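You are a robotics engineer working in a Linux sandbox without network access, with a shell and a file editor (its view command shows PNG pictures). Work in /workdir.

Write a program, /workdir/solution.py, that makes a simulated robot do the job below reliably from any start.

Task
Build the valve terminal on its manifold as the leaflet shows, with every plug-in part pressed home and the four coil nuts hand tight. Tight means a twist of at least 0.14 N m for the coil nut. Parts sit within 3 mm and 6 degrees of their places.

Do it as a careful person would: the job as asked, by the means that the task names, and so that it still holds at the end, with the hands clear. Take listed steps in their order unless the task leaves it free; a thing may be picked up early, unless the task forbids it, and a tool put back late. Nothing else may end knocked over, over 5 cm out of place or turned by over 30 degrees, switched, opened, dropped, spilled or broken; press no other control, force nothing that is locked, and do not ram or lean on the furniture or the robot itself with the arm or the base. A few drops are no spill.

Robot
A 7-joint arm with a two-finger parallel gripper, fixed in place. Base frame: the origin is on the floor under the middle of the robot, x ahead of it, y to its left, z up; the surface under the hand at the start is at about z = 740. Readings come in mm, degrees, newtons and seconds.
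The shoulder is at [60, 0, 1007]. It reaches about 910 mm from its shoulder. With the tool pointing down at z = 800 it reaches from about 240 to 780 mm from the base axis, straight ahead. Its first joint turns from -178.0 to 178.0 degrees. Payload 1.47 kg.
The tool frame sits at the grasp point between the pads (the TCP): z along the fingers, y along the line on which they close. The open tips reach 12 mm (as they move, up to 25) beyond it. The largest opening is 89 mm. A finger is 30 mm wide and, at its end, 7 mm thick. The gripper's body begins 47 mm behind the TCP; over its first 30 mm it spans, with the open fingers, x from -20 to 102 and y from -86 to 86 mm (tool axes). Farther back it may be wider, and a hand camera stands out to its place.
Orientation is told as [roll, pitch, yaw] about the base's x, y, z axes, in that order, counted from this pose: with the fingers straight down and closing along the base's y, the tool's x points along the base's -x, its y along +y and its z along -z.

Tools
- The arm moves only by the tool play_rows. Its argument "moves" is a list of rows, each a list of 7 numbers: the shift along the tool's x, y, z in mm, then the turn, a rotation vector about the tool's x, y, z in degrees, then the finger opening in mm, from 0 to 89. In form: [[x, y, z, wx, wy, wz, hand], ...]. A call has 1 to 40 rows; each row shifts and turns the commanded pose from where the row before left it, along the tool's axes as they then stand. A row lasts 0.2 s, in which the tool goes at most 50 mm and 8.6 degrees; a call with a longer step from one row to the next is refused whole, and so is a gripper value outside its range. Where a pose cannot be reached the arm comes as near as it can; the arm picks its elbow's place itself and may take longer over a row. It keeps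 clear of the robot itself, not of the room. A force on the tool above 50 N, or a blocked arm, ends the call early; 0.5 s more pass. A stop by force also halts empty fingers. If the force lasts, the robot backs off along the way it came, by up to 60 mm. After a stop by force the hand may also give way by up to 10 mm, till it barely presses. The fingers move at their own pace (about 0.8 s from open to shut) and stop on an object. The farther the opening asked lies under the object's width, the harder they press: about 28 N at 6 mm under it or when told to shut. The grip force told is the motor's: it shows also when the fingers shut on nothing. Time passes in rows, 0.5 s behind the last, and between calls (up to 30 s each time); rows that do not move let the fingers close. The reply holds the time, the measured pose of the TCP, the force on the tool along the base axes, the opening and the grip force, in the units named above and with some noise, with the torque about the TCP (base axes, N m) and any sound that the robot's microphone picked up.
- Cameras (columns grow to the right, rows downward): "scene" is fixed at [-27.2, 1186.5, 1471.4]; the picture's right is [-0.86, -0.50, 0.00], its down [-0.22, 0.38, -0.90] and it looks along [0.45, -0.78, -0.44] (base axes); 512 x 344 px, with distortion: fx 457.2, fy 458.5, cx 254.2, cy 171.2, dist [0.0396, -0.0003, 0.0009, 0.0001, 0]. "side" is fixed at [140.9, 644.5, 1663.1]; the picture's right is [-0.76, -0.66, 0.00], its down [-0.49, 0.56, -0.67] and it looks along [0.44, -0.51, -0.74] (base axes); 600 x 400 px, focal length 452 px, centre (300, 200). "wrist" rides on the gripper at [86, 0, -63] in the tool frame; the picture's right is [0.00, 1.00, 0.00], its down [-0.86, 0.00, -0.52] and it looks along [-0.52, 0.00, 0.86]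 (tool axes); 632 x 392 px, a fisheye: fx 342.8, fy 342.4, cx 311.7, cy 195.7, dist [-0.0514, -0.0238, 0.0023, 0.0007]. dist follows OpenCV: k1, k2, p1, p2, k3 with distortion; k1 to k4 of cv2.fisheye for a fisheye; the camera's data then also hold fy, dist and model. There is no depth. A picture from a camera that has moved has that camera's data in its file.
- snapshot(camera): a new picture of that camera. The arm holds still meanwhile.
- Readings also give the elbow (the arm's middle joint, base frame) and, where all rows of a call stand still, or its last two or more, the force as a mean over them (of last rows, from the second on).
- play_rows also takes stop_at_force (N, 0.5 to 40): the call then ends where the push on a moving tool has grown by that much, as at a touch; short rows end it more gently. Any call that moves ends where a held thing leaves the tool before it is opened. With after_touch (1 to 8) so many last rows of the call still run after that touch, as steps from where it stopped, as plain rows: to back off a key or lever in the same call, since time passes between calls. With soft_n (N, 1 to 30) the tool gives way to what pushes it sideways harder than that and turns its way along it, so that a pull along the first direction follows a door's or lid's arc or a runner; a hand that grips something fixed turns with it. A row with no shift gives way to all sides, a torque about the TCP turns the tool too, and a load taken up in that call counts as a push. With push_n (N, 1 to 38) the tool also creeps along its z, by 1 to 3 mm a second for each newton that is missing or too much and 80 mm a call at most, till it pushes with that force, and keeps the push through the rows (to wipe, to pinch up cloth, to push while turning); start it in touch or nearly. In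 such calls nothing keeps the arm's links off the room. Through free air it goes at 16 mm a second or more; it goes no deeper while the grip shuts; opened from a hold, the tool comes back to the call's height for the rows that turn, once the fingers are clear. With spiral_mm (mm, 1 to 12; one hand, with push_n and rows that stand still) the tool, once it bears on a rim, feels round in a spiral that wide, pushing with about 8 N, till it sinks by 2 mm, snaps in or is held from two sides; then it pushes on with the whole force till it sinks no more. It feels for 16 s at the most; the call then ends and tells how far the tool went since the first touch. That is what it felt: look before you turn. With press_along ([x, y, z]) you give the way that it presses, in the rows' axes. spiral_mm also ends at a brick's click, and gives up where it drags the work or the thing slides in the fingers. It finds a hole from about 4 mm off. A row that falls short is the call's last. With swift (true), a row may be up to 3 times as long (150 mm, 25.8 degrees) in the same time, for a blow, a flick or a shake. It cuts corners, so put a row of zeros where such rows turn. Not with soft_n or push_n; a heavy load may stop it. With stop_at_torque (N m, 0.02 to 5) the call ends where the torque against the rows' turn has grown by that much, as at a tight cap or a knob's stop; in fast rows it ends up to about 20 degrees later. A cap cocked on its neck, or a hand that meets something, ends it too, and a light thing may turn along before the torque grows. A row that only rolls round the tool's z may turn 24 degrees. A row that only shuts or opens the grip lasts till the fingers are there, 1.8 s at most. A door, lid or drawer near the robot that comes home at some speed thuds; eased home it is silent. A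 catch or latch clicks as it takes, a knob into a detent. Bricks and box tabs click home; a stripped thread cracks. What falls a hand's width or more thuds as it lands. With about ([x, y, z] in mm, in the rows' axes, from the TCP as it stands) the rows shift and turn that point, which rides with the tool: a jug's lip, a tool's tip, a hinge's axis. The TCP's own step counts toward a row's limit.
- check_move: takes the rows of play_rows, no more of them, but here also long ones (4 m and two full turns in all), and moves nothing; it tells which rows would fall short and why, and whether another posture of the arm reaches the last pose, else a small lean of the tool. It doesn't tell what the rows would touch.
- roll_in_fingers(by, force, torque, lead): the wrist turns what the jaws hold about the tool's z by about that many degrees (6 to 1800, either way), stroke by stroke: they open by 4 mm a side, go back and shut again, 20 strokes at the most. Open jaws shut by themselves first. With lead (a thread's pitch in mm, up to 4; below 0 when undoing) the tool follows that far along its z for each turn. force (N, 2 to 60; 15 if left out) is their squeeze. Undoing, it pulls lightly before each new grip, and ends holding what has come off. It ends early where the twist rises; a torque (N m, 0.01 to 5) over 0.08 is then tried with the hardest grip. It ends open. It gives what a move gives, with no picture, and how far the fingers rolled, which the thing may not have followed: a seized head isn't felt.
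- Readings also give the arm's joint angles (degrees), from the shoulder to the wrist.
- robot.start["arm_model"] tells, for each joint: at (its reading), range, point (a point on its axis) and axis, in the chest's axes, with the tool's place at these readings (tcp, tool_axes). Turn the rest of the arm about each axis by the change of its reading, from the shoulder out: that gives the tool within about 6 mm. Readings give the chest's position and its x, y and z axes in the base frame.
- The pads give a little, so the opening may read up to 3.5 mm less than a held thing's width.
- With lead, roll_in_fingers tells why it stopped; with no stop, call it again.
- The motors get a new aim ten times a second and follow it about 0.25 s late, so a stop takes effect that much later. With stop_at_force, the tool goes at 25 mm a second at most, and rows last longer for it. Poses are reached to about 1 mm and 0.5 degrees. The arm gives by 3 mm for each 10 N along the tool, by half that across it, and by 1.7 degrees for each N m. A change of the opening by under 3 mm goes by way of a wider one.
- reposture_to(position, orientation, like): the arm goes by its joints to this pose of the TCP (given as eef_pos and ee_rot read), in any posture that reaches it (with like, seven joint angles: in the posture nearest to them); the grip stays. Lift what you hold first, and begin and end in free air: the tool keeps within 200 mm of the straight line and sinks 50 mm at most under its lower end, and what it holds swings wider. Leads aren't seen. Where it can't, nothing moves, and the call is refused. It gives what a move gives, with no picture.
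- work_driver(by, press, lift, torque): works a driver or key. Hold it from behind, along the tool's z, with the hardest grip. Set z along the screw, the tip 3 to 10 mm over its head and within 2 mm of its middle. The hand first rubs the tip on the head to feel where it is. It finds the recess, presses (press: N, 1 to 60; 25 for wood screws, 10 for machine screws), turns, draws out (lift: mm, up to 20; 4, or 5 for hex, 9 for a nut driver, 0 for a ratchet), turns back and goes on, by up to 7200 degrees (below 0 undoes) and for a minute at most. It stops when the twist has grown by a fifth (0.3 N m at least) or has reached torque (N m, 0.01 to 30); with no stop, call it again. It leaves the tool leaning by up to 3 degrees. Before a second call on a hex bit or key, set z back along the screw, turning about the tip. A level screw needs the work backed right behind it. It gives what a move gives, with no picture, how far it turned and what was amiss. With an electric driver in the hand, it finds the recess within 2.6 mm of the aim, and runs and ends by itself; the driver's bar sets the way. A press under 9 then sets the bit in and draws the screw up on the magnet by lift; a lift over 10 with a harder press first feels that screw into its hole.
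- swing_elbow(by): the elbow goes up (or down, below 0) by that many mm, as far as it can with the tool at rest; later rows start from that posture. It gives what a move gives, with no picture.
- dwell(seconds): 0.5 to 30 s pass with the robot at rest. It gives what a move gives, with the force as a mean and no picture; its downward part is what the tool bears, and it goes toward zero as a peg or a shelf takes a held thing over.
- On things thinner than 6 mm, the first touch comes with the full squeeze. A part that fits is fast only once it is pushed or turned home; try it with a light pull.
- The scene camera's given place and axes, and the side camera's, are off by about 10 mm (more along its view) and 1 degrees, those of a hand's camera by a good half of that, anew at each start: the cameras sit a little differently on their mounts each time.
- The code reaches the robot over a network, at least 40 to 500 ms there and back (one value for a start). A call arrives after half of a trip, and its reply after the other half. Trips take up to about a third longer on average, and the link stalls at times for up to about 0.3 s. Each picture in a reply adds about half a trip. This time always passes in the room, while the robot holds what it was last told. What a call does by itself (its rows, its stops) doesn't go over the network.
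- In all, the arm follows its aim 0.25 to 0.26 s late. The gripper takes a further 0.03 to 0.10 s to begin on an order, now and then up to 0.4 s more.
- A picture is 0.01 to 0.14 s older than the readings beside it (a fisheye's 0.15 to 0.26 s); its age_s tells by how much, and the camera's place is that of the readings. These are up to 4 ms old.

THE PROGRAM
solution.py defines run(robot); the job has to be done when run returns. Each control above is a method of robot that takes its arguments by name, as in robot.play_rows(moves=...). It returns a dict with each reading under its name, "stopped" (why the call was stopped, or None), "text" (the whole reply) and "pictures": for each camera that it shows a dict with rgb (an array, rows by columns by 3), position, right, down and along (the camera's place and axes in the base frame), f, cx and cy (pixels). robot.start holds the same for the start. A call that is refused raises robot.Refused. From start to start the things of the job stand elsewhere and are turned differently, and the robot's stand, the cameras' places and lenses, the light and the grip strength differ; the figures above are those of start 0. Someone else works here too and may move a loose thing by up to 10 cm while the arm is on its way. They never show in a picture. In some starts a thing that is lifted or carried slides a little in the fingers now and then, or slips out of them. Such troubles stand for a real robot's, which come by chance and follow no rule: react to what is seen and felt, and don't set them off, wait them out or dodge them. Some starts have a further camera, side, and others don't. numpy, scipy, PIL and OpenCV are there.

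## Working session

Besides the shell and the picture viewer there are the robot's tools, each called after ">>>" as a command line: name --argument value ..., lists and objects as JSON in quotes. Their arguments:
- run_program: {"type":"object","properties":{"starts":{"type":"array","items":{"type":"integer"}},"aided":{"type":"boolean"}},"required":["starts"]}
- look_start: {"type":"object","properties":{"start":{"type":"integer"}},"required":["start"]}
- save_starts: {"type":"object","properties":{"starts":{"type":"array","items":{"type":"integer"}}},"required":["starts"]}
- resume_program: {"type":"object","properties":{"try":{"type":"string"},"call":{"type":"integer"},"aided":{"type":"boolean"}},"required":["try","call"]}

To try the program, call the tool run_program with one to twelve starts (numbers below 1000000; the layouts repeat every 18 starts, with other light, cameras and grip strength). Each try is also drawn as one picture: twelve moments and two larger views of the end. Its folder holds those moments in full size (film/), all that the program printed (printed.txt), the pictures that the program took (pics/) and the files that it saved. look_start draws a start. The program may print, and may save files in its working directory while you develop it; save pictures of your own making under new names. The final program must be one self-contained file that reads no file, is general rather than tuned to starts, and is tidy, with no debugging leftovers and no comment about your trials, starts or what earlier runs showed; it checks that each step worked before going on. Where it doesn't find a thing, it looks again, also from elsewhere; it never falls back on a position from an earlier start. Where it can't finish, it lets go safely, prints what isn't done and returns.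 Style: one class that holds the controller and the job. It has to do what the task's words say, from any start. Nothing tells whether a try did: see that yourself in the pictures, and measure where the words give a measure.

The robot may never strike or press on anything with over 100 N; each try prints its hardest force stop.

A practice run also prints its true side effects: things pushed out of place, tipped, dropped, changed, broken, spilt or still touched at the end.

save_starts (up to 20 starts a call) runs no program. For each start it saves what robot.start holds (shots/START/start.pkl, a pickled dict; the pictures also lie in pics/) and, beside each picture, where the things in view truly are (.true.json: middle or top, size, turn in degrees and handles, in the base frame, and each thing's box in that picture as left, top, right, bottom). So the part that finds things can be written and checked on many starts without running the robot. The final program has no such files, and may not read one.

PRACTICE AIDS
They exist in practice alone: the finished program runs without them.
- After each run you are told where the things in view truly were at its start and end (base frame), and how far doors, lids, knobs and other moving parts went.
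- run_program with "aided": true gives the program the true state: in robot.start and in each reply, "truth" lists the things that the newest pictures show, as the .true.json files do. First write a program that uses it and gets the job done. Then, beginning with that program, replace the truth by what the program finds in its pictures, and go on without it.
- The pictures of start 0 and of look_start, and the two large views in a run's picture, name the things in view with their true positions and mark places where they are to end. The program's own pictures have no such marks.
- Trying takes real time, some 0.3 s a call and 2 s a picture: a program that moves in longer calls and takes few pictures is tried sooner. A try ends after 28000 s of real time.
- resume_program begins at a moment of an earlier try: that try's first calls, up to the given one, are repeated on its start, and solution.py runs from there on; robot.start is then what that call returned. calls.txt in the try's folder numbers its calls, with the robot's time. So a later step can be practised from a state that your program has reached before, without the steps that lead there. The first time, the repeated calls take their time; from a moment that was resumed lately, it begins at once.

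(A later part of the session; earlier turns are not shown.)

```bash
cd /workdir && sed -n 275,305p job.py; cat find.py
```

```text
        axes = np.c_[level, closing, np.cross(level, closing)]
        steps = grid(np.arange(-7, 8), [0], np.arange(-4, 25), [0], np.arange(-25, 26, 2.5), [0])
        support = seek_edges(shape, pose, view, steps, axes) - 0.04 * np.sqrt(norm(steps * (3, 0, 0.25, 0, 0.5, 0), axis=1))
        step = steps[support.argmax()]
        pose, met, _ = fit_edges(shape, nudged(shape, pose, step, axes), [view], (0.3, 0.1, 0.3, 0.1, 1, 0.1), (5, 4, 3), axes=axes)
        if met > 0.35:
            self.held.hold = inv(pose) @ self.tool
            self.held.badly |= norm(step[:3]) > (3.5 if self.held.part.kind == "nut" else 7) or abs(step[4]) > 12

    def inspect(self, goal):
        """How high a part stands over its goal; inf if it is not seen there from any side."""
        height = np.inf
        for twist in (np.clip(self.twist, 40, 320), 90, 180, 270):
            for view in self.looks(self.ring(middle_of(goal), [twist], 165)) if height > 2 else ():
                self.rate([view])
                height = min(height, height_over(goal, view, self.others(goal)))
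        return height

    def sits(self, goal):
        """Whether a part is seen in its place; one that stands high is pressed home first."""
        height = self.inspect(goal)
        if 2.5 < height < np.inf:
            self.press(goal)
            height = self.inspect(goal)
        return height < (np.inf if goal.kind == "nut" else 2.5)

    def review(self, goals):
        """Looks whether built parts are still in their places; those that are not will be built in again."""
        self.view = None
        for goal in sorted(goals, key=lambda goal: goal.place[1] - goal.place[2] / 100):
            if self.view is None or height_over(goal, self.view, self.others(goal)) > 2:


# ---------------------------------------------------------------- colours

BENCH_RGB, TRAY_RGB = (120, 100, 78), (187, 182, 152.6)  # pictures are balanced to show these colours
# paint, weight, then mean and spread of brightness, and mean, trend with brightness and spread of both hues
COLOURS = (
    ("table", 4.0, 4.70, 0.16, 0.161, -0.06, 0.016, -0.216, 0.10, 0.024),
    ("table", 1.0, 4.30, 0.25, 0.190, -0.06, 0.022, -0.265, 0.10, 0.035),
    ("tray", 2.0, 5.20, 0.13, 0.027, -0.01, 0.009, -0.170, 0.06, 0.014),
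    ("shade", 0.6, 4.80, 0.30, 0.045, -0.05, 0.016, -0.225, 0.13, 0.028),
    ("grey", 1.0, 4.40, 0.30, 0.004, -0.07, 0.022, -0.100, 0.09, 0.030),
    ("white", 0.7, 5.00, 0.28, 0.022, -0.05, 0.016, -0.120, 0.09, 0.020),
    ("white", 0.4, 5.38, 0.18, -0.018, 0.00, 0.016, -0.055, 0.02, 0.024),
    ("black", 1.0, 3.30, 0.36, 0.055, -0.03, 0.050, -0.125, 0.02, 0.070),
    ("black", 0.6, 3.98, 0.17, -0.012, 0.00, 0.020, -0.026, 0.01, 0.024),
    ("brass", 0.5, 4.00, 0.30, 0.220, -0.16, 0.030, -0.630, 0.25, 0.090),
    ("brass", 0.5, 4.80, 0.32, 0.116, -0.03, 0.020, -0.500, 0.07, 0.055),
    ("brass", 0.1, 5.40, 0.20, 0.060, -0.20, 0.040, -0.330, 0.30, 0.080),
    ("blue", 1.0, 4.17, 0.45, -0.360, -0.10, 0.115, 0.380, 0.10, 0.095),
    ("green", 1.0, 4.05, 0.45, -0.520, -0.03, 0.150, -0.420, 0.19, 0.065),
    ("yellow", 1.0, 4.30, 0.40, 0.235, -0.10, 0.030, -0.940, 0.35, 0.115),
    ("red", 1.0, 4.00, 0.45, 0.830, -0.17, 0.160, -0.190, 0.18, 0.065),
)
ALIKE = (("grey", "white", 45), ("grey", "black", 45), ("brass", "yellow", 45), ("white", "shade", 60), ("tray", "shade", 100))


def paint_shares(rgb):
    """For each paint and pixel, how likely the pixel shows that paint."""
    light, redness, blueness = np.moveaxis(colour_features(rgb), -1, 0)
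    shares = np.zeros((len(PAINTS), *light.shape), np.float32)
    for paint, weight, mean, spread, red, red_trend, red_spread, blue, blue_trend, blue_spread in COLOURS:
        step = light - mean
        off = (step / spread) ** 2 + ((redness - red - red_trend * step) / red_spread) ** 2
        off += ((blueness - blue - blue_trend * step) / blue_spread) ** 2
        shares[PAINTS.index(paint)] += weight / (spread * red_spread * blue_spread) / (1 + off / 5) ** 4
    return shares / shares.sum(0)


def colour_balance(views, points, standard):
    """Gains for red, green and blue that give most of the points a standard colour."""
    seen = [cv2.blur(np.float32(view.rgb), (5, 5)).reshape(-1, 3)[pixels(view.free, project(view, points))]
            [in_sight(view, points) & (norm(points - view.pose[:3, 3], axis=1) < 450)] for view in views]
    logs = np.log(np.vstack(seen) + 1)
    light = logs.mean(1, keepdims=True)
    return np.float32(standard / (np.exp(np.median(logs - light, 0) + np.median(light)) - 1))


def rate_paints(view, balance):
    """Rates each pixel for each paint, from -40 (another paint) to 60 (this one); 0 tells nothing."""
    shares = paint_shares(cv2.GaussianBlur(view.rgb * balance, (3, 3), 0.6))
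    rates = 100 * shares - 40
    for *pair, likeness in ALIKE:
        for own, other in itertools.permutations(map(PAINTS.index, pair)):
            rates[own] += likeness * shares[other]
    rates[:, view.rgb.max(-1) >= 250] = -40 * (np.array(PAINTS) == "black")[:, None]
    rates[PAINTS.index("shiny")] = 0
    view.rates = (rates * view.free).astype(np.int8)


def mask_paints(view, clutter):
    """clutter: (thing, paints) pairs; where the thing shows, these paints are no sign of a loose part."""
    rays = rays_of(view, grid(np.arange(1, view.free.shape[0], 3), np.arange(1, view.free.shape[1], 3))[:, ::-1])
    for thing, paints in clutter:
        back = inv(thing.pose)
        shown = first_hit(thing.shape, apply(back, view.pose[:3, 3]), rays @ back[:3, :3].T) < np.inf
        shown = cv2.resize(np.uint8(shown).reshape((view.free.shape[0] + 1) // 3, -1), view.free.shape[::-1])
        shown = cv2.dilate(shown, np.ones((5, 5))) > 0
        for paint in map(PAINTS.index, paints):
            view.rates[paint][shown] = view.rates[paint][shown].clip(None, 0)


def rays_of(view, spots):
    flat = (spots - view.centre) / view.focal
    angles = np.linspace(0, 1.3, 80)
    theta = np.interp(norm(flat, axis=1), angles * np.polyval(view.lens, angles**2), angles)
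    return np.c_[unit(flat) * np.sin(theta)[:, None], np.cos(theta)] @ view.pose[:3, :3].T


def skin_rates(shape, poses, view, every=1):
    """For each pose and skin point: the rate of its paint at its pixel, and the area that it shows."""
    sight = np.einsum("mji,mj->mi", poses[:, :3, :3], view.pose[:3, 3] - poses[:, :3, 3]) - shape.middle
    spots = pixels(view.free, project(view, apply(poses, shape.skin[::every])))
    return view.rates.reshape(len(PAINTS), -1)[shape.paints[::every], spots], shape.shows[(sight @ SIGHTS.T).argmax(1), ::every]


def paint_score(shape, poses, views, every=1):
    """How much of the shape's skin, less what speaks against it, the pictures show at each pose."""
    return sum(np.multiply(*skin_rates(shape, poses, view, every)).sum(1) for view in views) * every / 100 / len(views)


def agreement(thing, views, others=()):
    """The mean rate of a thing's skin and the share of it in sight; what other things explain is left out."""
    total = shown = whole = 1e-9
    for view in views:
        (rates,), (areas,) = skin_rates(thing.shape, thing.pose[None], view)
        eye = view.pose[:3, 3]
        rates = rates * ~hidden_by(others, eye + 2 * (apply(thing.pose, thing.shape.skin) - eye), eye)
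        total, shown, whole = total + areas @ rates, shown + areas @ (rates != 0), whole + areas.sum()
    return total / shown, shown / whole


def climb(shape, pose, views, spread, rounds=8, axes=np.eye(3), every=1):
    """Improves a pose's paint score by trying ever smaller shifts along and turns about the given axes."""
    steps = np.random.default_rng(0).normal(size=(rounds, 18, 6)) * spread
    for shrink, half in zip(np.geomspace(1, 0.2, rounds), steps):
        tries = np.r_[half, -half] * shrink
        order = np.argsort(-paint_score(shape, nudged(shape, pose, tries, axes), views, every))
        pose = nudged(shape, pose, np.array([0.4, 0.27, 0.18, 0.1, 0.05]) @ tries[order[:5]], axes)
    return pose


# ---------------------------------------------------------------- finding things


def find_furnishing(shape, pose, views):
    """The pose of a tray or the leaflet within some 10 cm of the given one, and the share of its edges met."""
    poses = nudged(shape, pose, grid(np.arange(-100, 101, 25), np.arange(-100, 101, 25), [0], [0], [0], (-16, 0, 16)))
    pose = climb(shape, poses[paint_score(shape, poses, views, 6).argmax()], views, (20, 20, 0, 0, 0, 7), 12, every=3)
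    fits = [fit_edges(shape, shifted(pose, aside * LEFT), views, (10, 10, 0.01, 0.01, 0.01, 3), (6, 4, 3, 2)) for aside in (-18, -9, 0, 9, 18)]
    return max(fits, key=lambda fit: fit[1])[:2]


def resting(shape, axes, place):
    """The pose with these axes whose middle is over the place and whose lowest point is at its height."""
    lowest = (axes[..., 2, :] @ shape.corners.T).min(-1)
    return pose_of(axes, place - (axes @ shape.middle) * (1, 1, 0) - lowest[..., None] * UP)


def lying_axes(shape):
    """The ways in which a part can lie on a level surface."""
    ways = []
    for up in shape.rests:
        yaws = np.arange(0, 1 if shape.round and abs(up[2]) > 0.99 else 360, 20)
        ways += list(turn(yaws[:, None] * UP) @ turn(turn_between(up + 1e-6 * LEFT, UP)))
    return np.array(ways)


def facing_views(views, point, blinds):
    """The nearest views that show the point."""
    around = point + grid((-12, 12), (-12, 12), [0])
    views = [view for view in views if in_sight(view, around).all() and not hidden_by(blinds, point[None], view.pose[:3, 3])[0]]
    return sorted(views, key=lambda view: norm(view.pose[:3, 3] - point))[:8]


def alike(shape, a, b):
    return angle(a[:, 2], b[:, 2]) < 50 and (shape.round or angle(a[:, 0], b[:, 0]) < 50)


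def overlap(a, b, share=0.1):
    core = a.shape.middle + 0.7 * (a.shape.skin[::5] - a.shape.middle)
    return inside(b.shape, apply(inv(b.pose) @ a.pose, core)).mean() > share


def guesses_at(kind, place, views):
    """A few different ways in which a part of this kind may lie at the place, scored by its paints."""
    shape, ways = PARTS[kind], lying_axes(PARTS[kind])
    poses = resting(shape, ways[:, None], place + grid((-1, 0, 1), (-1, 0, 1), [0]) * shape.radius / 5)
    scores = paint_score(shape, poses.reshape(-1, 4, 4), views[:4], 5).reshape(len(ways), -1)
    best = scores.max(1)
    upright = np.where(ways[:, 2, 2] > 0.99, best, -np.inf).argmax()
    picks, guesses = [upright] if shape.round else [upright, (upright + 9) % 18], []  # a box also turned end for end
    for way in np.argsort(-best):
        if len(picks) < 5 and best[way] > 0.6 * best.max() and not any(alike(shape, ways[way], ways[pick]) for pick in picks):
            picks.append(way)
    for way in picks if best.max() > 0 else ():
        guess = make_thing(shape, climb(shape, poses[way, scores[way].argmax()], views, (4, 4, 0, 0, 0, 7), 7, every=3), kind)
        guess.views, guess.met = views, None
        guess.score = paint_score(shape, guess.pose[None], views)[0] * (1.15 if guess.pose[2, 2] > 0.99 else 1)
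        guesses.append(guess)
    return guesses


def settled(shape, pose, views, floor, others):
    """A guessed pose fitted to the edges: lying level or, where the floor has a step, leaning."""
    level = resting(shape, pose[:3, :3], grounded(floor, apply(pose, shape.middle)[0]))
    level = climb(shape, level, views, (1.5, 1.5, 0, 0, 0, 4), 5, every=2)
    level, met, _ = fit_edges(shape, level, views, (4, 4, 0.01, 0.01, 0.01, 8), (3, 2, 2), others)
    if np.ptp(height_at(floor, apply(level, shape.middle + 1.3 * (shape.corners - shape.middle)))) < 2:
        return level, met
    leaning = climb(shape, level, views, (2, 2, 2, 7, 7, 4), 8, every=2)
    leaning, met_leaning, _ = fit_edges(shape, leaning, views, (4, 4, 4, 12, 12, 12), (3, 3, 2, 2), others)
    differs = 4 < angle(leaning[:3, :3] @ level[2, :3], UP) < 35 or leaning[2, 3] - level[2, 3] > 2
    return (leaning, met_leaning) if differs and met_leaning > met + 0.05 else (level, met)


def marked_pose(part, views, others):
    """Of the poses in which a part has the same outline, the one whose light mark the views show best."""
    shape, mark = part.shape, make_shape(part.shape.prisms[-1:], 1.2, 10)
    outer = ~inside(make_solid(shape.prisms[:-1]), mark.skin + 0.1 * mark.normals)
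    poses = [part.pose @ pose_of(twin, shape.middle - twin @ shape.middle) for twin in shape.twins]
    scores = 12.0 * (np.array(poses)[:, 2, 2] > 0.9)
    for view in views:
        eye, light = view.pose[:3, 3], colour_features(view.rgb)[..., 0].ravel()
        usual = np.median(light[pixels(view.free, project(view, apply(part.pose, shape.skin)))])
        for i, pose in enumerate(poses):
            points = apply(pose, mark.skin[outer])
            facing = (unit(eye - points) * (mark.normals[outer] @ pose[:3, :3].T)).sum(1).clip(0)
            seen = facing * in_sight(view, points) * ~hidden_by(others, points, eye)
            scores[i] += seen @ (light[pixels(view.free, project(view, points))] - usual - 0.5)
    marked_pose.scores = scores
    return poses[scores.argmax()]


def height_over(thing, view, others):
    """How high over its pose the view shows a thing; inf if it does not show it."""
    shape = thing.shape
    steps = grid([0], [0], np.arange(-2, 14, 0.5), [0], [0], [0] if shape.round else np.arange(-6, 7, 1.5))
    start = nudged(shape, thing.pose, steps[seek_edges(shape, thing.pose, view, steps, np.eye(3), others).argmax()])
    pose, met, _ = fit_edges(shape, start, [view], (0.1, 0.1, 1, 0.1, 0.1, 2), (3, 3), others)
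    points = apply(pose, shape.skin)
    (rates,), (areas,) = skin_rates(shape, pose[None], view)
    seen = areas * in_sight(view, points) * ~hidden_by(others, points, view.pose[:3, 3])
    rate = seen @ rates / (seen.sum() + 1e-9)
    height_over.info = met, rate, seen.sum() / areas.sum(), pose[2, 3] - thing.pose[2, 3], turn_of(pose @ inv(thing.pose))[2]
    return pose[2, 3] - thing.pose[2, 3] if met + rate / 200 > 0.48 and seen.sum() > 0.3 * areas.sum() else np.inf


def likely_places(shape, count, views, places, sights):
    """The places on the grid over which most views show the shape's main paints."""
    own, signs = np.flatnonzero(np.bincount(shape.paints)[:PAINTS.index("shade")] > 0.1 * len(shape.paints)), []
    rates = [view.rates[own].max(0).ravel() for view in views]
    for height, spots in sights.items():
        if height < shape.corners[:, 2].max():
            seen = sum(np.float32(view.free.ravel()[at]) for view, at in zip(views, spots))
            sign = (sum(np.float32(rate[at]) for rate, at in zip(rates, spots)) - 10) / seen.clip(3) - 40 * (seen < 2)
            signs.append(cv2.GaussianBlur(np.float32(sign), (0, 0), shape.radius / 16))
    signs = (np.max(signs, 0) + np.mean(signs, 0)) / 2
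    peaks = (signs == cv2.dilate(signs, np.ones((7, 7)))) & (signs > -15)
    return places[peaks][np.argsort(-signs[peaks])[:count + 20]]


def find_parts(views, wanted, places, floor, blinds, known, least):
    """The wanted parts (a Counter of kinds) that lie on a grid of places, among fixed blinds and known loose parts."""
    places, guesses, found = grounded(floor, places), [], []
    sights = {height: [np.int32(pixels(view.free, project(view, places + height * UP)) * (norm(places - view.pose[:3, 3], axis=-1) < 540))
                       for view in views] for height in (8, 20, 34)}
    for kind, count in wanted.items():
        for place in likely_places(PARTS[kind], count, views, places, sights):
            facing = facing_views(views, place + 14 * UP, blinds)
            guesses += guesses_at(kind, place, facing) if len(facing) > 1 else []
    guesses.sort(key=lambda guess: -guess.score)
    for guess in guesses:
        if any(overlap(guess, thing) for thing in known + found) or any(overlap(guess, thing, 0.6) for thing in blinds):
            continue
        rate, share = agreement(guess, guess.views, known + found)
        rivals = [rival for rival in guesses if rival.met is None and rival.score > 0.75 * guess.score and overlap(rival, guess)][:5]
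        if rate < 12 or share < 0.15 or not rivals:
            continue
        for rival in rivals:
            rival.pose, rival.met = settled(rival.shape, rival.pose, guess.views, floor, blinds + known + found)
            rival.worth = paint_score(rival.shape, rival.pose[None], guess.views)[0] * rival.met * (1.3 if rival.pose[2, 2] > 0.9 else 1)
            rival.worth *= not any(overlap(rival, thing, 0.2) for thing in blinds)
        best = max(rivals, key=lambda rival: rival.worth)
        rate, share = agreement(best, best.views, known + found)
        if best.met + rate / 200 > least and rate > 12 and share > 0.15 and best.worth > 0:
            find_parts.info[tuple(best.pose[:3, 3].round())] = round(float(best.met), 2), round(rate), round(float(share), 2)
            best.worth *= share
            best.pose = marked_pose(best, best.views, blinds + known + found) if best.shape.twins else best.pose
            found.append(best)
    found.sort(key=lambda part: -part.worth)
    return [make_thing(part.shape, part.pose, kind) for kind, count in wanted.items()
            for part in [part for part in found if part.kind == kind][:count]]
find_parts.info = {}
```

```bash
cd /workdir && sed -n 1,330p core.py
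```

```text
"""Builds the valve terminal: bus module and plate, valves, coils, nuts, gauge and silencers.

Lengths are in mm, angles in degrees, poses are 4 x 4 matrices in the base frame.  All things are
found by matching solid models to pictures of the hand camera, which is calibrated on the manifold.
"""
import contextlib
import functools
import itertools
import re
from collections import Counter
from types import SimpleNamespace

import cv2
import numpy as np
from numpy.linalg import inv, norm
from scipy.spatial import ConvexHull
from scipy.spatial.transform import Rotation

cv2.setNumThreads(1)

# ---------------------------------------------------------------- poses

AHEAD, LEFT, UP = np.eye(3)
DOWN = np.diag([-1.0, 1.0, -1.0])  # axes of the tool when it points straight down


def turn(vector):
    return Rotation.from_rotvec(vector, degrees=True).as_matrix()


def turn_of(matrix):
    return Rotation.from_matrix(matrix[..., :3, :3]).as_rotvec(degrees=True)


def pose_of(axes=np.eye(3), place=(0, 0, 0)):
    axes, place = np.asarray(axes), np.asarray(place)
    pose = np.zeros(np.broadcast_shapes(axes.shape[:-2], place.shape[:-1]) + (4, 4))
    pose[..., :3, :3], pose[..., :3, 3], pose[..., 3, 3] = axes, place, 1
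    return pose


def shifted(pose, shift):
    return pose_of(pose[..., :3, :3], pose[..., :3, 3] + shift)


def apply(pose, points):
    """Points (n, 3) under one pose or a stack of poses."""
    return points @ np.swapaxes(pose[..., :3, :3], -1, -2) + pose[..., None, :3, 3]


def unit(vector):
    return vector / (norm(vector, axis=-1, keepdims=True) + 1e-12)


def angle(a, b):
    return np.degrees(np.arccos(np.clip((unit(a) * unit(b)).sum(-1), -1, 1)))


def turn_between(a, b):
    """The shortest turn, as a vector, that takes direction a to direction b."""
    return unit(np.cross(a, b)) * angle(a, b)[..., None]


def grid(*axes):
    return np.stack(np.meshgrid(*axes, indexing="ij"), -1).reshape(-1, len(axes)).astype(float)


# ---------------------------------------------------------------- solid models

PAINTS = ("table", "tray", "grey", "white", "black", "brass", "blue", "green", "yellow", "red", "shade", "shiny")


def block(x0, x1, y0, y1, z0, z1, paint="black"):
    return [(x0, y0), (x1, y0), (x1, y1), (x0, y1)], z0, z1, paint


def rod(x, y, radius, z0, z1, paint="black"):
    sides = 24 if radius > 10 else 14
    around = np.arange(sides) * 2 * np.pi / sides
    return (x, y) + radius * (1 + 3.3 / sides**2) * np.c_[np.cos(around), np.sin(around)], z0, z1, paint


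def scatter(count):
    """Evenly spread points in the unit square."""
    return (0.5 + np.arange(round(count))[:, None] * [0.7548777, 0.5698403]) % 1


SIGHTS = np.array([turn(360 * around * UP) @ (np.sqrt(high * (1 - high)) * 2, 0, 2 * high - 1)
                   for around, high in zip(np.arange(600) * 0.618034, np.linspace(0, 1, 600))])  # all directions


def make_solid(prisms):
    """A union of convex prisms, each given by its bounding planes."""
    planes, firsts, corners = [], [], []
    for outline, z0, z1, _ in prisms:
        low = np.c_[outline, np.full(len(outline), z0)]
        outward = unit(np.cross(np.roll(low, -1, 0) - low, UP))
        firsts.append(len(planes))
        planes += [*np.c_[outward, (outward * low).sum(1)], (0, 0, 1, z1), (0, 0, -1, -z0)]
        corners += [*low, *(low + (z1 - z0) * UP)]
    corners = np.array(corners)
    middle = (corners.min(0) + corners.max(0)) / 2
    return SimpleNamespace(prisms=prisms, planes=np.array(planes), firsts=np.array(firsts), corners=corners, middle=middle,
                           radius=norm(corners - middle, axis=1).max())


def make_shape(prisms, skin_step=4.0, edge_step=2.5, **more):
    """A solid with sample points on its painted skin and along its edges."""
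    shape, skin, edges = SimpleNamespace(**vars(make_solid(prisms)), **more), [], []
    for outline, z0, z1, paint in prisms:
        low = np.c_[outline, np.full(len(outline), z0)]
        sides, rise = np.roll(low, -1, 0) - low, (z1 - z0) * UP
        lengths, outward = norm(sides, axis=1), unit(np.cross(sides, UP))
        for along, high in scatter(lengths.sum() * (z1 - z0) / skin_step**2):
            at = np.interp(along * lengths.sum(), np.r_[0, lengths.cumsum()], np.arange(len(low) + 1))
            i = int(at)
            skin.append((*(low[i] + sides[i] * (at - i) + rise * high), *outward[i], PAINTS.index(paint)))
        size = np.ptp(low, axis=0)[:2]
        spots = low.min(0)[:2] + scatter(size.prod() / skin_step**2) * size
        spots = spots[(spots @ outward[:, :2].T < (outward * low).sum(1)).all(1)]
        skin += [(*spot, z, 0, 0, side, PAINTS.index(paint)) for z, side in ((z0, -1), (z1, 1)) for spot in spots]
        for i, corner in enumerate(low):
            lines = [(corner + rise, sides[i], outward[i], UP, 0)]
            if z1 - z0 > 0.5:
                lines += [(corner, sides[i], outward[i], -UP, 0), (corner, rise, outward[i - 1], outward[i], len(low) > 4)]
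            for start, run, a, b, smooth in lines:
                count = max(1, round(norm(run) / edge_step))
                edges += [(*(start + run * (k + 0.5) / count), *unit(run), *a, *b, smooth) for k in range(count)]
    skin, edges = np.array(skin), np.array(edges)
    skin = skin[~inside(shape, skin[:, :3] + 0.05 * skin[:, 3:6])]
    shape.skin, shape.normals, shape.paints = skin[:, :3], skin[:, 3:6], skin[:, 6].astype(int)
    shape.shows = (SIGHTS @ skin[:, 3:6].T).clip(0) * skin_step**2  # the area that each skin point shows to each sight
    if skin_step < 5:
        shape.shows *= [first_hit(shape, skin[:, :3] + 0.1 * skin[:, 3:6], sight[None]) == np.inf for sight in SIGHTS]
    at, a, b = edges[:, :3], 0.05 * edges[:, 6:9], 0.05 * edges[:, 9:12]
    past_a, past_b, beyond = inside(shape, at + a - b), inside(shape, at + b - a), inside(shape, at + a + b)
    shape.edges = edges[(~past_a & ~past_b) | ((past_a ^ past_b) & beyond)]
    return shape


def inside(shape, points):
    outside = points @ shape.planes[:, :3].T > shape.planes[:, 3]
    return ~np.logical_or.reduceat(outside, shape.firsts, axis=-1).all(-1)


def first_hit(shape, origins, rays):
    """How many ray lengths ahead each ray first lies within the shape (inf: never)."""
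    planes = shape.planes.astype(np.float32)
    slope = np.float32(rays) @ planes[:, :3].T + np.float32(1e-12)
    reach = (planes[:, 3] - np.float32(origins) @ planes[:, :3].T) / slope
    enter = np.maximum.reduceat(np.where(slope < 0, reach, 0), shape.firsts, axis=-1).clip(0)
    leave = np.minimum.reduceat(np.where(slope > 0, reach, np.inf), shape.firsts, axis=-1)
    return np.where(enter < leave, enter, np.inf).min(-1)


def hidden_by(things, points, eye):
    hidden = np.zeros(len(points), bool)
    for thing in things:
        centre = apply(thing.pose, thing.shape.middle)[0] - eye
        near = norm(np.cross(unit(points - eye), centre), axis=1) < thing.shape.radius
        if near.any():
            back = inv(thing.pose)
            own, own_eye = apply(back, points[near]), apply(back, eye)
            hidden[near] |= first_hit(thing.shape, own_eye, own - own_eye) < 0.99
    return hidden


def make_thing(shape, pose, kind=None):
    return SimpleNamespace(shape=shape, pose=pose, kind=kind)


def middle_of(thing):
    return apply(thing.pose, thing.shape.middle)[0]


def nudged(shape, pose, steps, axes=np.eye(3)):
    """The pose shifted along the axes and turned about them, through the shape's middle."""
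    steps = np.asarray(steps, float)
    centre, twist = apply(pose, shape.middle)[0], turn(steps[..., 3:] @ axes.T)
    return pose_of(twist, centre + steps[..., :3] @ axes.T - twist @ centre) @ pose


def part_shape(prisms, grips, rests, entry, skin_step=4.0, is_round=False, topples=False, twins=()):
    """A part to build in.

    grips: closing axis, point, width, and how far the hand may lean from the part's axis to build it in.
    rests: the directions that may point up when it lies.  entry: how far above its place it first touches.
    twins: turns that leave its outline as it is; only its last prism, a light mark, tells them apart.
    """
    return make_shape(prisms, skin_step, grips=grips, rests=unit(np.array(rests, float)), entry=entry, round=is_round, topples=topples,
                      twins=twins)


BOX_RESTS = (UP, LEFT, -LEFT, AHEAD, -AHEAD, -UP)


def valve_shape(colour):
    fittings = [rod(x, 0, r, z0, z1, paint) for x in (-24, -10) for r, z0, z1, paint in ((4.6, 34, 38.5, colour), (5, 38.5, 42, "blue"))]
    return part_shape([block(-32, 32, -11, 11, 0, 22, colour), block(-32, 0, -11, 11, 22, 34, colour), block(-32.1, -32, -10, 10, 9, 21, "shiny"),
                       rod(15, 0, 4.4, 22, 55, "shiny"), rod(15, 0, 4.4, 55, 55.1, "grey"), *fittings],
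                      [(LEFT, (-2, 0, 15), 22, 16), (AHEAD, (0, 0, 12), 64, 16), (AHEAD, (15, 0, 47), 9, -1)], BOX_RESTS[:5], 7)


# Each part's frame has its origin at the foot and, once built in, the manifold's axes.
PARTS = {
    "bus module": part_shape(
        [block(-32, 32, -17, 17, 0, 42, "grey"), block(-29, 29, -15, 15, 42, 42.2, "white"), rod(16, 0, 6, 42.2, 52, "grey"),
         rod(16, 0, 4.5, 52, 52.2), *[rod(-7, y, 2.5, 42.2, 42.4, led) for y, led in ((8, "green"), (0, "yellow"), (-8, "red"))]],
        [(LEFT, (0, 0, 25), 34, 16), (AHEAD, (0, 0, 22), 64, 16)], (*BOX_RESTS[:5], (0.23, 0, -0.97)), 7),
    "blanking plate": part_shape(
        [block(-32, 32, -11, 11, 0, 20), ([(-26.5, 0), (-11, -7.5), (-11, 7.5)], 20, 20.2, "white")],
        [(LEFT, (0, 0, 12), 22, 16), (AHEAD, (0, 0, 11), 64, 16)], BOX_RESTS, 7, 3.2,
        twins=[turn(roll * AHEAD) @ turn(yaw * UP) for roll in (0, 90, 180, 270) for yaw in (0, 180)]),
    **{colour + " valve": valve_shape(colour) for colour in ("blue", "green", "yellow", "red")},
    "coil": part_shape(
        [block(-14, 14, -12, 12, 0, 26), block(14, 23, -9, 9, 4, 22, "grey"), rod(0, 0, 5.3, -0.2, 26.2),
         block(-11.2, 11.2, -12.2, 12.2, 10.5, 19.5, "grey")],
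        [(LEFT, (0, 0, 14), 24, 16), (AHEAD, (4.5, 0, 13), 37, -1)], BOX_RESTS, 33, 3.0, twins=[np.eye(3), turn(180 * AHEAD)]),
    "nut": part_shape([rod(0, 0, 11, 0, 12, "brass"), rod(0, 0, 4, -0.2, 12.2, "brass")],
                      [(LEFT, (0, 0, 6), 22, 10)], (UP, AHEAD, -UP), 11.5, 2.2, True),
    "gauge": part_shape([rod(0, 0, 3.6, 0, 1, "brass"), rod(0, 0, 4.8, 1, 11.4, "brass"), rod(0, 0, 8.1, 11.4, 25.4, "brass"),
                         rod(0, 0, 19.8, 25.4, 42.3), rod(0, 0, 17.8, 42.3, 43.7, "white")],
                        [(LEFT, (0, 0, 34), 40, 62)], (UP, AHEAD, (0.86, 0, 0.51), -UP), 12, 3.5, True, True),
    "silencer": part_shape([rod(0, 0, 2.2, 0, 1.5), rod(0, 0, 3.6, 1.5, 12.7), rod(0, 0, 7.9, 12.7, 17), rod(0, 0, 7.9, 17, 46.3, "white"),
                            rod(0, 0, 6, 46.3, 48.2, "white")],
                           [(LEFT, (0, 0, 32), 16, 62)], (UP, AHEAD, -UP), 12, 2.5, True, True),
}

# The manifold's frame: origin on the bench under station 3, x away from the labels, y toward BUS.
BENCH, DECK = 740, 34  # rough height of the bench over the floor; height of the manifold's top
STATIONS = {1: 92, 2: 46, 3: 0, 4: -46, 5: -92}
PINS = [(21, 141)] + [(16, y) for y in STATIONS.values()]
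LABELS = [(141, 17), (-135, 15.9), (-173, 15.9)] + [(y, 9.8) for y in STATIONS.values()]
MANIFOLD = make_shape(
    [block(-36, 36, -196, 161, 6, DECK, "grey"), block(-55.6, 44.6, -198.4, 170.5, 0, 6, "grey"),
     *[rod(side * x, y, 3.4 - side / 2, DECK, DECK + 7, "brass") for x, y in PINS for side in (-1, 1)],
     *[block(-52.8, -39.1, y - half, y + half, 6, 6.2) for y, half in LABELS]], 10, 4)
MANIFOLD_OUTLINE = make_solid([block(-36, 36, -196, 161, 0, DECK), block(-56, 45, -199, 171, 0, 6), block(-8, 8, -215, -196, 0, 29)])
OVER_DECK = make_solid([block(-42, 42, -200, 165, DECK, 200)])
PIN_ROWS = make_solid([block(side * x - 5, side * x + 5, y - 5, y + 5, DECK, DECK + 7) for x, y in PINS for side in (-1, 1)])
CARTONS = make_solid([block(328, 440, -620, 620, 0, 48)])
WALLS = make_solid([block(435, 520, -840, 800, 0, 400), block(-400, 520, -840, -755, 0, 400)])
BEYOND_BENCH = make_solid([block(-9000, 9000, *sides, -1, 0) for sides in ((-9000, -615), (592, 9000))]
                          + [block(*sides, -9000, 9000, -1, 0) for sides in ((-9000, -343), (400, 9000))])
LEAFLET = make_shape([block(0, 297, -210, 210, -2, 0, "white")], 16, 10)
LEAFLET_OUTLINE = make_solid([block(-4, 305, -218, 218, -8, 3)])


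def tray_shape(half, *extra):
    rims = [block(x - 1.5, x + 1.5, -half, half, 4, 12, "tray") for x in (-114, 114)]
    rims += [block(-115.5, 115.5, y - 1.5, y + 1.5, 4, 12, "tray") for y in (1.5 - half, half - 1.5)]
    return make_shape([block(-115.5, 115.5, -half, half, 0, 4, "tray"), *rims, *extra], 10, 8)


# What else stands on the bench, and where the search for it begins.
FURNISHINGS = ((LEAFLET, pose_of(turn(-60 * LEFT), (230, -12, 5.7))), (tray_shape(109), pose_of(place=(50, 315, 0))),
               (tray_shape(121, block(58.5, 95.5, -88, 97, 4, 20, "tray")), pose_of(place=(50, -355, 0))))

# The leaflet's steps in their order: each part and its place on the manifold.
VALVES = {1: "blue valve", 2: "green valve", 4: "yellow valve", 5: "red valve"}
STEPS = [("bus module", (0, 141, DECK)), ("blanking plate", (0, STATIONS[3], DECK)),
         *[(valve, (0, STATIONS[station], DECK)) for station, valve in VALVES.items()],
         *[(kind, (15, STATIONS[station], DECK + height)) for kind, height in (("coil", 22), ("nut", 48)) for station in VALVES],
         ("silencer", (22, -135, DECK - 12)), ("silencer", (-22, -135, DECK - 12)), ("gauge", (0, -176, DECK - 12))]

# ---------------------------------------------------------------- height maps

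MAP_CORNER, MAP_SIZE = np.array([100, -1100]), np.array([1050, 2100])


def make_terrain(things, bench, margins=(0, 1, 3, 5, 8, 20, 45)):
    """The things' heights over the bench on a 1 mm grid, widened by each margin (or narrowed, below 0)."""
    heights, layers = np.zeros(MAP_SIZE, np.uint8), {}
    for thing in things:
        back = inv(thing.pose)
        for prism in (make_solid([prism]) for prism in thing.shape.prisms):
            corners = apply(thing.pose, prism.corners)[:, :2] - MAP_CORNER
            (x0, y0), (x1, y1) = np.clip([corners.min(0), corners.max(0) + 1], 0, MAP_SIZE).astype(int)
            cells = grid(np.arange(x0, x1), np.arange(y0, y1), [0]) + (*MAP_CORNER, bench + 255)
            tops = (255.4 - first_hit(prism, apply(back, cells), -back[None, :3, 2])).clip(0).reshape(x1 - x0, y1 - y0)
            heights[x0:x1, y0:y1] = np.maximum(heights[x0:x1, y0:y1], tops)
    for margin in margins:
        brush = cv2.getStructuringElement(cv2.MORPH_ELLIPSE if 1 < margin < 6 else cv2.MORPH_RECT, (2 * abs(margin) + 1,) * 2)
        layers[margin] = (cv2.erode if margin < 0 else cv2.dilate)(heights, brush)
    return SimpleNamespace(layers=layers, bench=bench)


def cells_of(points):
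    return tuple(np.moveaxis((points[..., :2] - MAP_CORNER + 0.5).clip(0, MAP_SIZE - 1).astype(int), -1, 0))


def height_at(terrain, points, margin=0):
    return terrain.layers[margin][cells_of(points)] + np.float64(terrain.bench)


def gap_under(terrain, points, margin):
    """The least height of each set of points over the terrain."""
    return (points[..., 2] - height_at(terrain, points, margin)).min(-1)


def grounded(terrain, points):
    """The points moved onto the lowest surface close by."""
    return points + (height_at(terrain, points, -3) - points[..., 2])[..., None] * UP


# ---------------------------------------------------------------- the hand

CAMERA = pose_of([[0, -0.856, -0.517], [1, 0, 0], [0, -0.517, 0.856]], (86.06, 0, -63))
FINGER_STEPS = ((0, 19, 7.5), (19, 38, 14), (38, 48, 22), (48, 72, 35))  # from, to (behind the tip), thickness


def tip_depth(opening):
    """How far the finger tips reach beyond the TCP."""
    return np.sqrt(55**2 - (opening / 2 - 8.9) ** 2) - 30.04


def finger_blocks(opening):
    tip, half = tip_depth(opening), opening / 2
    return [block(-15, 15, *sorted((side * half, side * (half + thick))), tip - far, tip - near)
            for side in (-1, 1) for near, far, thick in FINGER_STEPS]


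# ---------------------------------------------------------------- pictures


def project(view, points):
    local = (points - view.pose[:3, 3]) @ view.pose[:3, :3]
    off_axis = np.hypot(local[..., 0], local[..., 1]) + 1e-9
    theta = np.arctan2(off_axis, local[..., 2]).clip(0, 1.3)
    bent = theta * np.polyval(view.lens, theta**2)
```

```bash
cd /workdir && cat tq.py; cat hooks.py; cat rp.py; cat lg.sh; grep -h TORQUE runs/019_start1002/log.txt runs/019_start1004/log.txt | cut -c1-420 | head -12
```

```text
def AFTER(j):
    """dev: how much twist do the tightened nuts resist?"""
    nut = [g for g in j.goals if g.kind == 'nut'][int(j.reply['time_s']) % 4]
    j.set_fingers(NUT_CLEAR); j.travel(upright_tool(middle_of(nut) + 75 * UP, 200), j.terrain())
    j.regrip_nut(nut, 200, 0); out = []
    for k in range(9):
        if k: j.play([np.r_[0, 0, 0, 0, 0, 1.0]] + [STILL] * 2)
        tz = []
        for _ in range(3): j.play([STILL]); tz.append(j.reply['ft_torque'][2])
        if k % 2 == 0: j.robot.snapshot(camera='wrist')
        out.append(f"{j.reply['ee_rot'][2]:.1f}/{np.mean(tz):.2f}/{_true('nut', middle_of(nut))['yaw'] if k % 2 == 0 else ''}")
    L('TORQUE', *out); j.ease_off(NUT_CLEAR); j.rise(60)


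# ================= dev hooks (not in the final file)
import time as _t, pickle as _p, resource as _r, traceback as _tb
CAP = 2900
np.set_printoptions(suppress=True, precision=1, linewidth=250)
_F = open('log.txt', 'w', buffering=1); _S = SimpleNamespace(depth=0, t=0, n=0, calls=0, job=None, truth=None, view=None)
def L(*a): print(f'{_S.calls:4d} {_S.t:6.0f}', ' ' * _S.depth, *a, file=_F)
_STD = ('pictures','truth','text','elbow','chest position','chest axes','joint angles','time_s','wrist','scene','side',"joints allow a turn about the tool's z of",'stopped','eef_pos','ee_rot','force','mean force','ft_torque','width','finger_force','arm_model')
class _Proxy:
    def __init__(s, r): s.r = r; s.start = r.start; s.Refused = r.Refused
    def __getattr__(s, name):
        def f(**k):
            _S.calls += 1; o = getattr(s.r, name)(**k); _S.t = o.get('time_s', _S.t)
            if _S.t > CAP: raise KeyboardInterrupt('time cap')
            if 'truth' in o: _S.truth = o['truth']
            if name == 'check_move':
                if 'would fall short' in o: L('. check', o['text'][:230].replace('\n', ' '))
            elif name != 'snapshot':
                opt = {a: (np.round(b, 2).tolist() if a != 'moves' else len(b)) for a, b in k.items() if a not in ('press_along', 'about')}
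                L('.', opt, o['eef_pos'], o['ee_rot'], 'F', o.get('mean force', o['force']), 'J', *np.round(o['joint angles'])[[0, 1, 2, 6]].astype(int), 'Tz', o['ft_torque'][2], 'w', o['width'], o['finger_force'], ('STOP ' + str(o['stopped'])[:90]) if o['stopped'] else '', {a: b for a, b in o.items() if a not in _STD} or '')
            return o
        return f
def _true(kind, place):
    name = {'coil': 'solenoid coil', 'nut': 'coil nut'}.get(kind, 'air valve' if 'valve' in kind else kind)
    c = [t for t in _S.truth or [] if t['name'] == name]
    return min(c, key=lambda t: norm(np.array(t['centre']) - place)) if c else None
def _err(kind, pose):
    c = apply(pose, PARTS[kind].middle)[0]; t = _true(kind, c)
    if not t: return ''
    return f"ERR {c - t['centre']} yaw {0 if PARTS[kind].round else (np.degrees(np.arctan2(pose[1, 0], pose[0, 0])) - t['yaw'] - 90 + 180) % 360 - 180:.1f} tilt {angle(pose[:3, 2], UP):.0f}/{t['tilt']}"
def _wrap(name, before=None, after=None):
    f = getattr(ValveTerminal, name)
    def g(self, *a, **k):
        L('>', name, before(self, *a, **k) if before else ''); _S.depth += 1; c = _t.process_time(); _S.where = getattr(_S, 'where', []) + [name]
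        try: r = f(self, *a, **k)
        except Exception as e: L('!!', name, repr(e)); raise
        finally: _S.depth -= 1; _S.where.pop()
        if after: L('<', name, after(self, r, *a, **k), f'cpu {_t.process_time() - c:.1f}')
        return r
    setattr(ValveTerminal, name, g)
def _rel(j, p): return apply(inv(j.manifold), p)[0].round()
def _state(j):
    c = lambda ts: [(t.kind, t.pose) for t in ts]
    return dict(manifold=j.manifold, mount=j.mount, balance=j.balance, furn=[t.pose for t in j.furnishings], loose=c(j.loose), built=c(j.built), done=[g.done for g in j.goals], surveys=j.surveys, unfound=j.unfound,
                held=j.held and (j.held.part.kind, j.held.hold, j.held.width, j.held.most_lean), opening=j.opening, calls=_S.calls)
_look = ValveTerminal.look
def _l(self):
    v = _look(self); _S.n += 1; _S.view = v
    d = {k: x for k, x in vars(v).items() if k not in ('rgb', 'free')}; d.update(png=cv2.imencode('.png', v.rgb)[1].tobytes(), truth=_S.truth, where=list(_S.where), state=_state(self), subject=getattr(_S, 'subject', None))
    _p.dump(d, open(f'v{_S.n:03d}.pkl', 'wb')); L('picture', _S.n); return v
ValveTerminal.look = _l
_fit = fit_edges
def fit_edges(shape, pose, views, *a, **k):
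    r = _fit(shape, pose, views, *a, **k); _S.met = r[1]
    if _S.where[-1] in ('find_manifold', 'calibrate'): L('met', round(r[1], 2), r[0][:3, 3], r[2][:3, 3])
    return r
_ag = agreement
def agreement(*a):
    _S.ag = _ag(*a); return _S.ag
_ff = find_furnishing
def find_furnishing(*a):
    r = _ff(*a); L('furnishing', _rel(_S.job, r[0][:3, 3]), round(r[1], 2)); return r
def _subj(j, t): _S.subject = (t.kind, t.pose); _S.pose = t.pose; return f'{t.kind} {_rel(j, middle_of(t))}'
def _h0(j): _S.hold = j.held.hold; return ''
def _h1(j, r):
    d = inv(j.held.hold) @ _S.hold; mid = j.held.part.shape.middle
    return f"badly {j.held.badly} met {_S.met:.2f} moved {(apply(inv(j.held.hold), mid) - apply(inv(_S.hold), mid))[0]} pitch {turn_of(d)[1]:.1f} new {_err(j.held.part.kind, j.tool @ inv(j.held.hold))} old {_err(j.held.part.kind, j.tool @ inv(_S.hold))}"
_found = lambda j, r, *a: f"{len(j.loose)} missing {dict(j.missing())} " + '; '.join(f'{p.kind} {_rel(j, middle_of(p))} {_err(p.kind, p.pose)}' for p in j.loose if _true(p.kind, middle_of(p)) and norm(_true(p.kind, middle_of(p))['centre'] - middle_of(p)) > 2.5)
_wrap('find_manifold'); _wrap('survey', None, _found); _wrap('look_round', lambda j, p: _rel(j, p), _found)
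_wrap('confirm', _subj, lambda j, r, p: f'{r} met {_S.met:.2f} rate {_S.ag[0]:.0f} moved {(p.pose - _S.pose)[:3, 3]} {_err(p.kind, p.pose)}')
_wrap('look_in_hand', _h0, _h1); _wrap('inspect', _subj, lambda j, r, t: f'{r:.1f} {np.round(np.array(height_over.info) * (100, 1, 100, 1, 1), 1)} {_err(t.kind, t.pose)}')
_wrap('plan_grasps', None, lambda j, r, *a: len(r))
_wrap('reachable_grasp', None, lambda j, r, *a: f'{r[0].part.kind} {_rel(j, middle_of(r[0].part))} cost {r[0].cost:.1f} lean {angle(r[0].hold[:3, 2], -UP):.0f} tilt {angle(r[0].tool[:3, 2], -UP):.0f} twist {to_polar(r[0].tool)[5]:.0f} w {r[0].width}/{r[0].opening} hold {r[0].hold[:3, 3]}')
_wrap('fetch', lambda j, g: f'{g.kind} ========'); _wrap('advance')
_wrap('plug_in', lambda j, t: f'home z {t[2, 3]:.1f} off {(j.tool - t)[:3, 3]}', lambda j, r, t: j.snapped)
_wrap('tighten', None, lambda j, r, t: f"{r} coil {_err('coil', shifted(t.pose, -26 * UP))} nut {_err('nut', t.pose)}")
_wrap('comes_off', None, lambda j, r: r)
for _n in ('pick', 'park', 'bring_over', 'press', 'start_nut', 'drag', 'recover', 'go_home', 'review', 'let_go'):
    if hasattr(ValveTerminal, _n): _wrap(_n)
def run(robot):
    _S.where = ['run']; j = _S.job = ValveTerminal(_Proxy(robot))
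    try:
        RESUME(j) if 'RESUME' in globals() else j.run()
        if 'AFTER' in globals() and not j.unbuilt: AFTER(j)
    except BaseException: L(_tb.format_exc()); print(_tb.format_exc()[-500:])
    print('time', round(_S.t), 'cpu', round(_t.process_time()), 'MB', _r.getrusage(0).ru_maxrss // 1024, 'pics', _S.n)
"""replay helpers for dev runs"""
import od
from od import *
exec(open('/workdir/job.py').read(),od.__dict__)
ValveTerminal=od.ValveTerminal
T=make_thing
def raw(run,n): return rec(f'/workdir/runs/{run}/v{n:03d}.pkl')
def load(run,n,mount=None):
    d=raw(run,n); v=SimpleNamespace(**d); v.rgb=cv2.imdecode(np.frombuffer(d['png'],np.uint8),1); del v.png; v.n=n
    if mount is not None: v.pose=v.told@mount
    v.free=free_pixels(v); return v
def goals(j,done): j.goals=[SimpleNamespace(kind=k,shape=PARTS[k],place=p,pose=j.manifold@pose_of(place=p),done=d) for (k,p),d in zip(STEPS,done)]
def job(run,n):
    s=raw(run,n)['state']; j=ValveTerminal.__new__(ValveTerminal); mk=lambda l:[T(PARTS[k],p,k) for k,p in l]
    j.manifold,j.mount,j.balance,j.opening=s['manifold'],s['mount'],s['balance'],s['opening']; j.surveys=s.get('surveys',1); j.unfound=s.get('unfound',Counter()); goals(j,s.get('done') or [any(k==b and norm((j.manifold@pose_of(place=pl)-p)[:3,3])<1 for b,p in s['built']) for k,pl in STEPS])
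    j.furnishings=[T(sh,p) for (sh,_),p in zip(FURNISHINGS,s['furn'])]; j.loose=mk(s['loose']); h=s['held']
    j.held=h and SimpleNamespace(part=T(PARTS[h[0]],None,h[0]),hold=h[1],width=h[2],most_lean=h[3]); return j
def groups(run,word):
    """picture numbers of each survey / look_round"""
    out=[];cur=None
    for l in open(f'/workdir/runs/{run}/log.txt'):
        w=l.split()
        if len(w)<4: continue
        if w[2]=='>' and w[3]==word: cur=[]; out.append(cur)
        elif w[2]=='<' and w[3]==word: cur=None
        elif w[2]=='picture' and cur is not None: cur.append(int(w[3]))
    return [g for g in out if g]
def show(v,path=None):
    return v.rgb[...,::-1]
#!/bin/sh
# lg.sh RUN_START [from call] [to call]: digest of a log
grep -E "< (confirm|look_in_hand|inspect|survey|look_round|reachable|tighten|comes_off)|!! advance|====|> (park|drag|recover|go_home|review)" /workdir/runs/$1/log.txt | awk -v a=${2:-0} -v b=${3:-99999} '$1>=a && $1<=b' | sed 's/ cpu [0-9.]*$//; s/  */ /g' | cut -c1-200
 847   1482  TORQUE -172.3/-0.01/-39.0 -173.3/0.06/ -174.1/0.05/-39.0 -175.2/0.07/ -176.1/0.07/-40.0 -177.4/0.09/ -178.3/0.06/-41.0 -179.2/0.07/ 179.9/0.09/-42.0
 816   1347  TORQUE -141.5/0.01/175.0 -142.4/0.05/ -143.4/0.08/173.0 -144.3/0.08/ -145.6/0.07/172.0 -146.5/0.06/ -147.4/0.08/171.0 -148.3/0.10/ -149.7/0.08/169.0
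```

```bash
cd /workdir && ls runs/019_start1001 | grep -v '\.pkl' ; ls runs/019_start1001/film; ls runs/019_start1012/film; ./lg.sh 019_start1012 | cut -c1-200 | head -60
```

```text
calls.txt
film
film.png
log.txt
pics
printed.txt
solution.py
00_0s.png
01_42s.png
02_88s.png
03_139s.png
04_200s.png
05_279s.png
06_440s.png
07_606s.png
08_748s.png
09_876s.png
10_1077s.png
11_1198s.png
00_0s.png
01_51s.png
02_95s.png
03_172s.png
04_239s.png
05_386s.png
06_547s.png
07_797s.png
08_934s.png
09_1154s.png
10_1368s.png
11_1693s.png
 0 0 > go_home 
 75 102 < survey 17 missing {} 
 75 102 > fetch bus module ========
 76 102 < reachable_grasp bus module [118. 140. 26.] cost 0.5 lean 0 tilt 0 twist 341 w 34/52 hold [ 0. 0. 37.4]
 79 134 < confirm True met 0.79 rate 49 moved [0.3 0.2 0. ] ERR [ 0.5 -0.4 0.1] yaw 0.1 tilt 0/0
 89 153 < look_in_hand badly False met 0.68 moved [-0.2 0. 0.2] pitch 0.1 new ERR [-0.2 -0.3 -0.5] yaw 0.3 tilt 0/0 old ERR [ 0. -0.3 -0.3] yaw 0.3 tilt 0/0
 104 174 < inspect 0.3 [ 78.8 42.3 100. 0.3 -0.1] ERR [0.1 0. 0.2] yaw 0.0 tilt 0/0
 104 174 > fetch blanking plate ========
 105 174 < reachable_grasp blanking plate [247. 268. 10.] cost 1.6 lean 8 tilt 8 twist 316 w 64/82 hold [ 0. -2.1 27.2]
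 107 182 < confirm True met 0.96 rate 54 moved [ 0.3 -0.2 -0. ] ERR [-0. -0.6 0.1] yaw 0.2 tilt 0/0
 114 199 !! advance RuntimeError('it slipped out of the fingers')
 114 199 > recover 
 114 199 > review 
 128 224 < look_round 15 missing {'blanking plate': 1} 
 227 367 < survey 15 missing {'blanking plate': 1} 
 326 527 < survey 15 missing {'blanking plate': 1} 
 425 687 < survey 15 missing {'blanking plate': 1} 
 524 851 < survey 15 missing {'blanking plate': 1} 
 623 1012 < survey 15 missing {'blanking plate': 1} 
 722 1173 < survey 15 missing {'blanking plate': 1} 
 779 1271 > go_home 
 826 1345 < survey 15 missing {'blanking plate': 1} 
 925 1509 < survey 15 missing {'blanking plate': 1} 
1024 1672 < survey 15 missing {'blanking plate': 1} 
```

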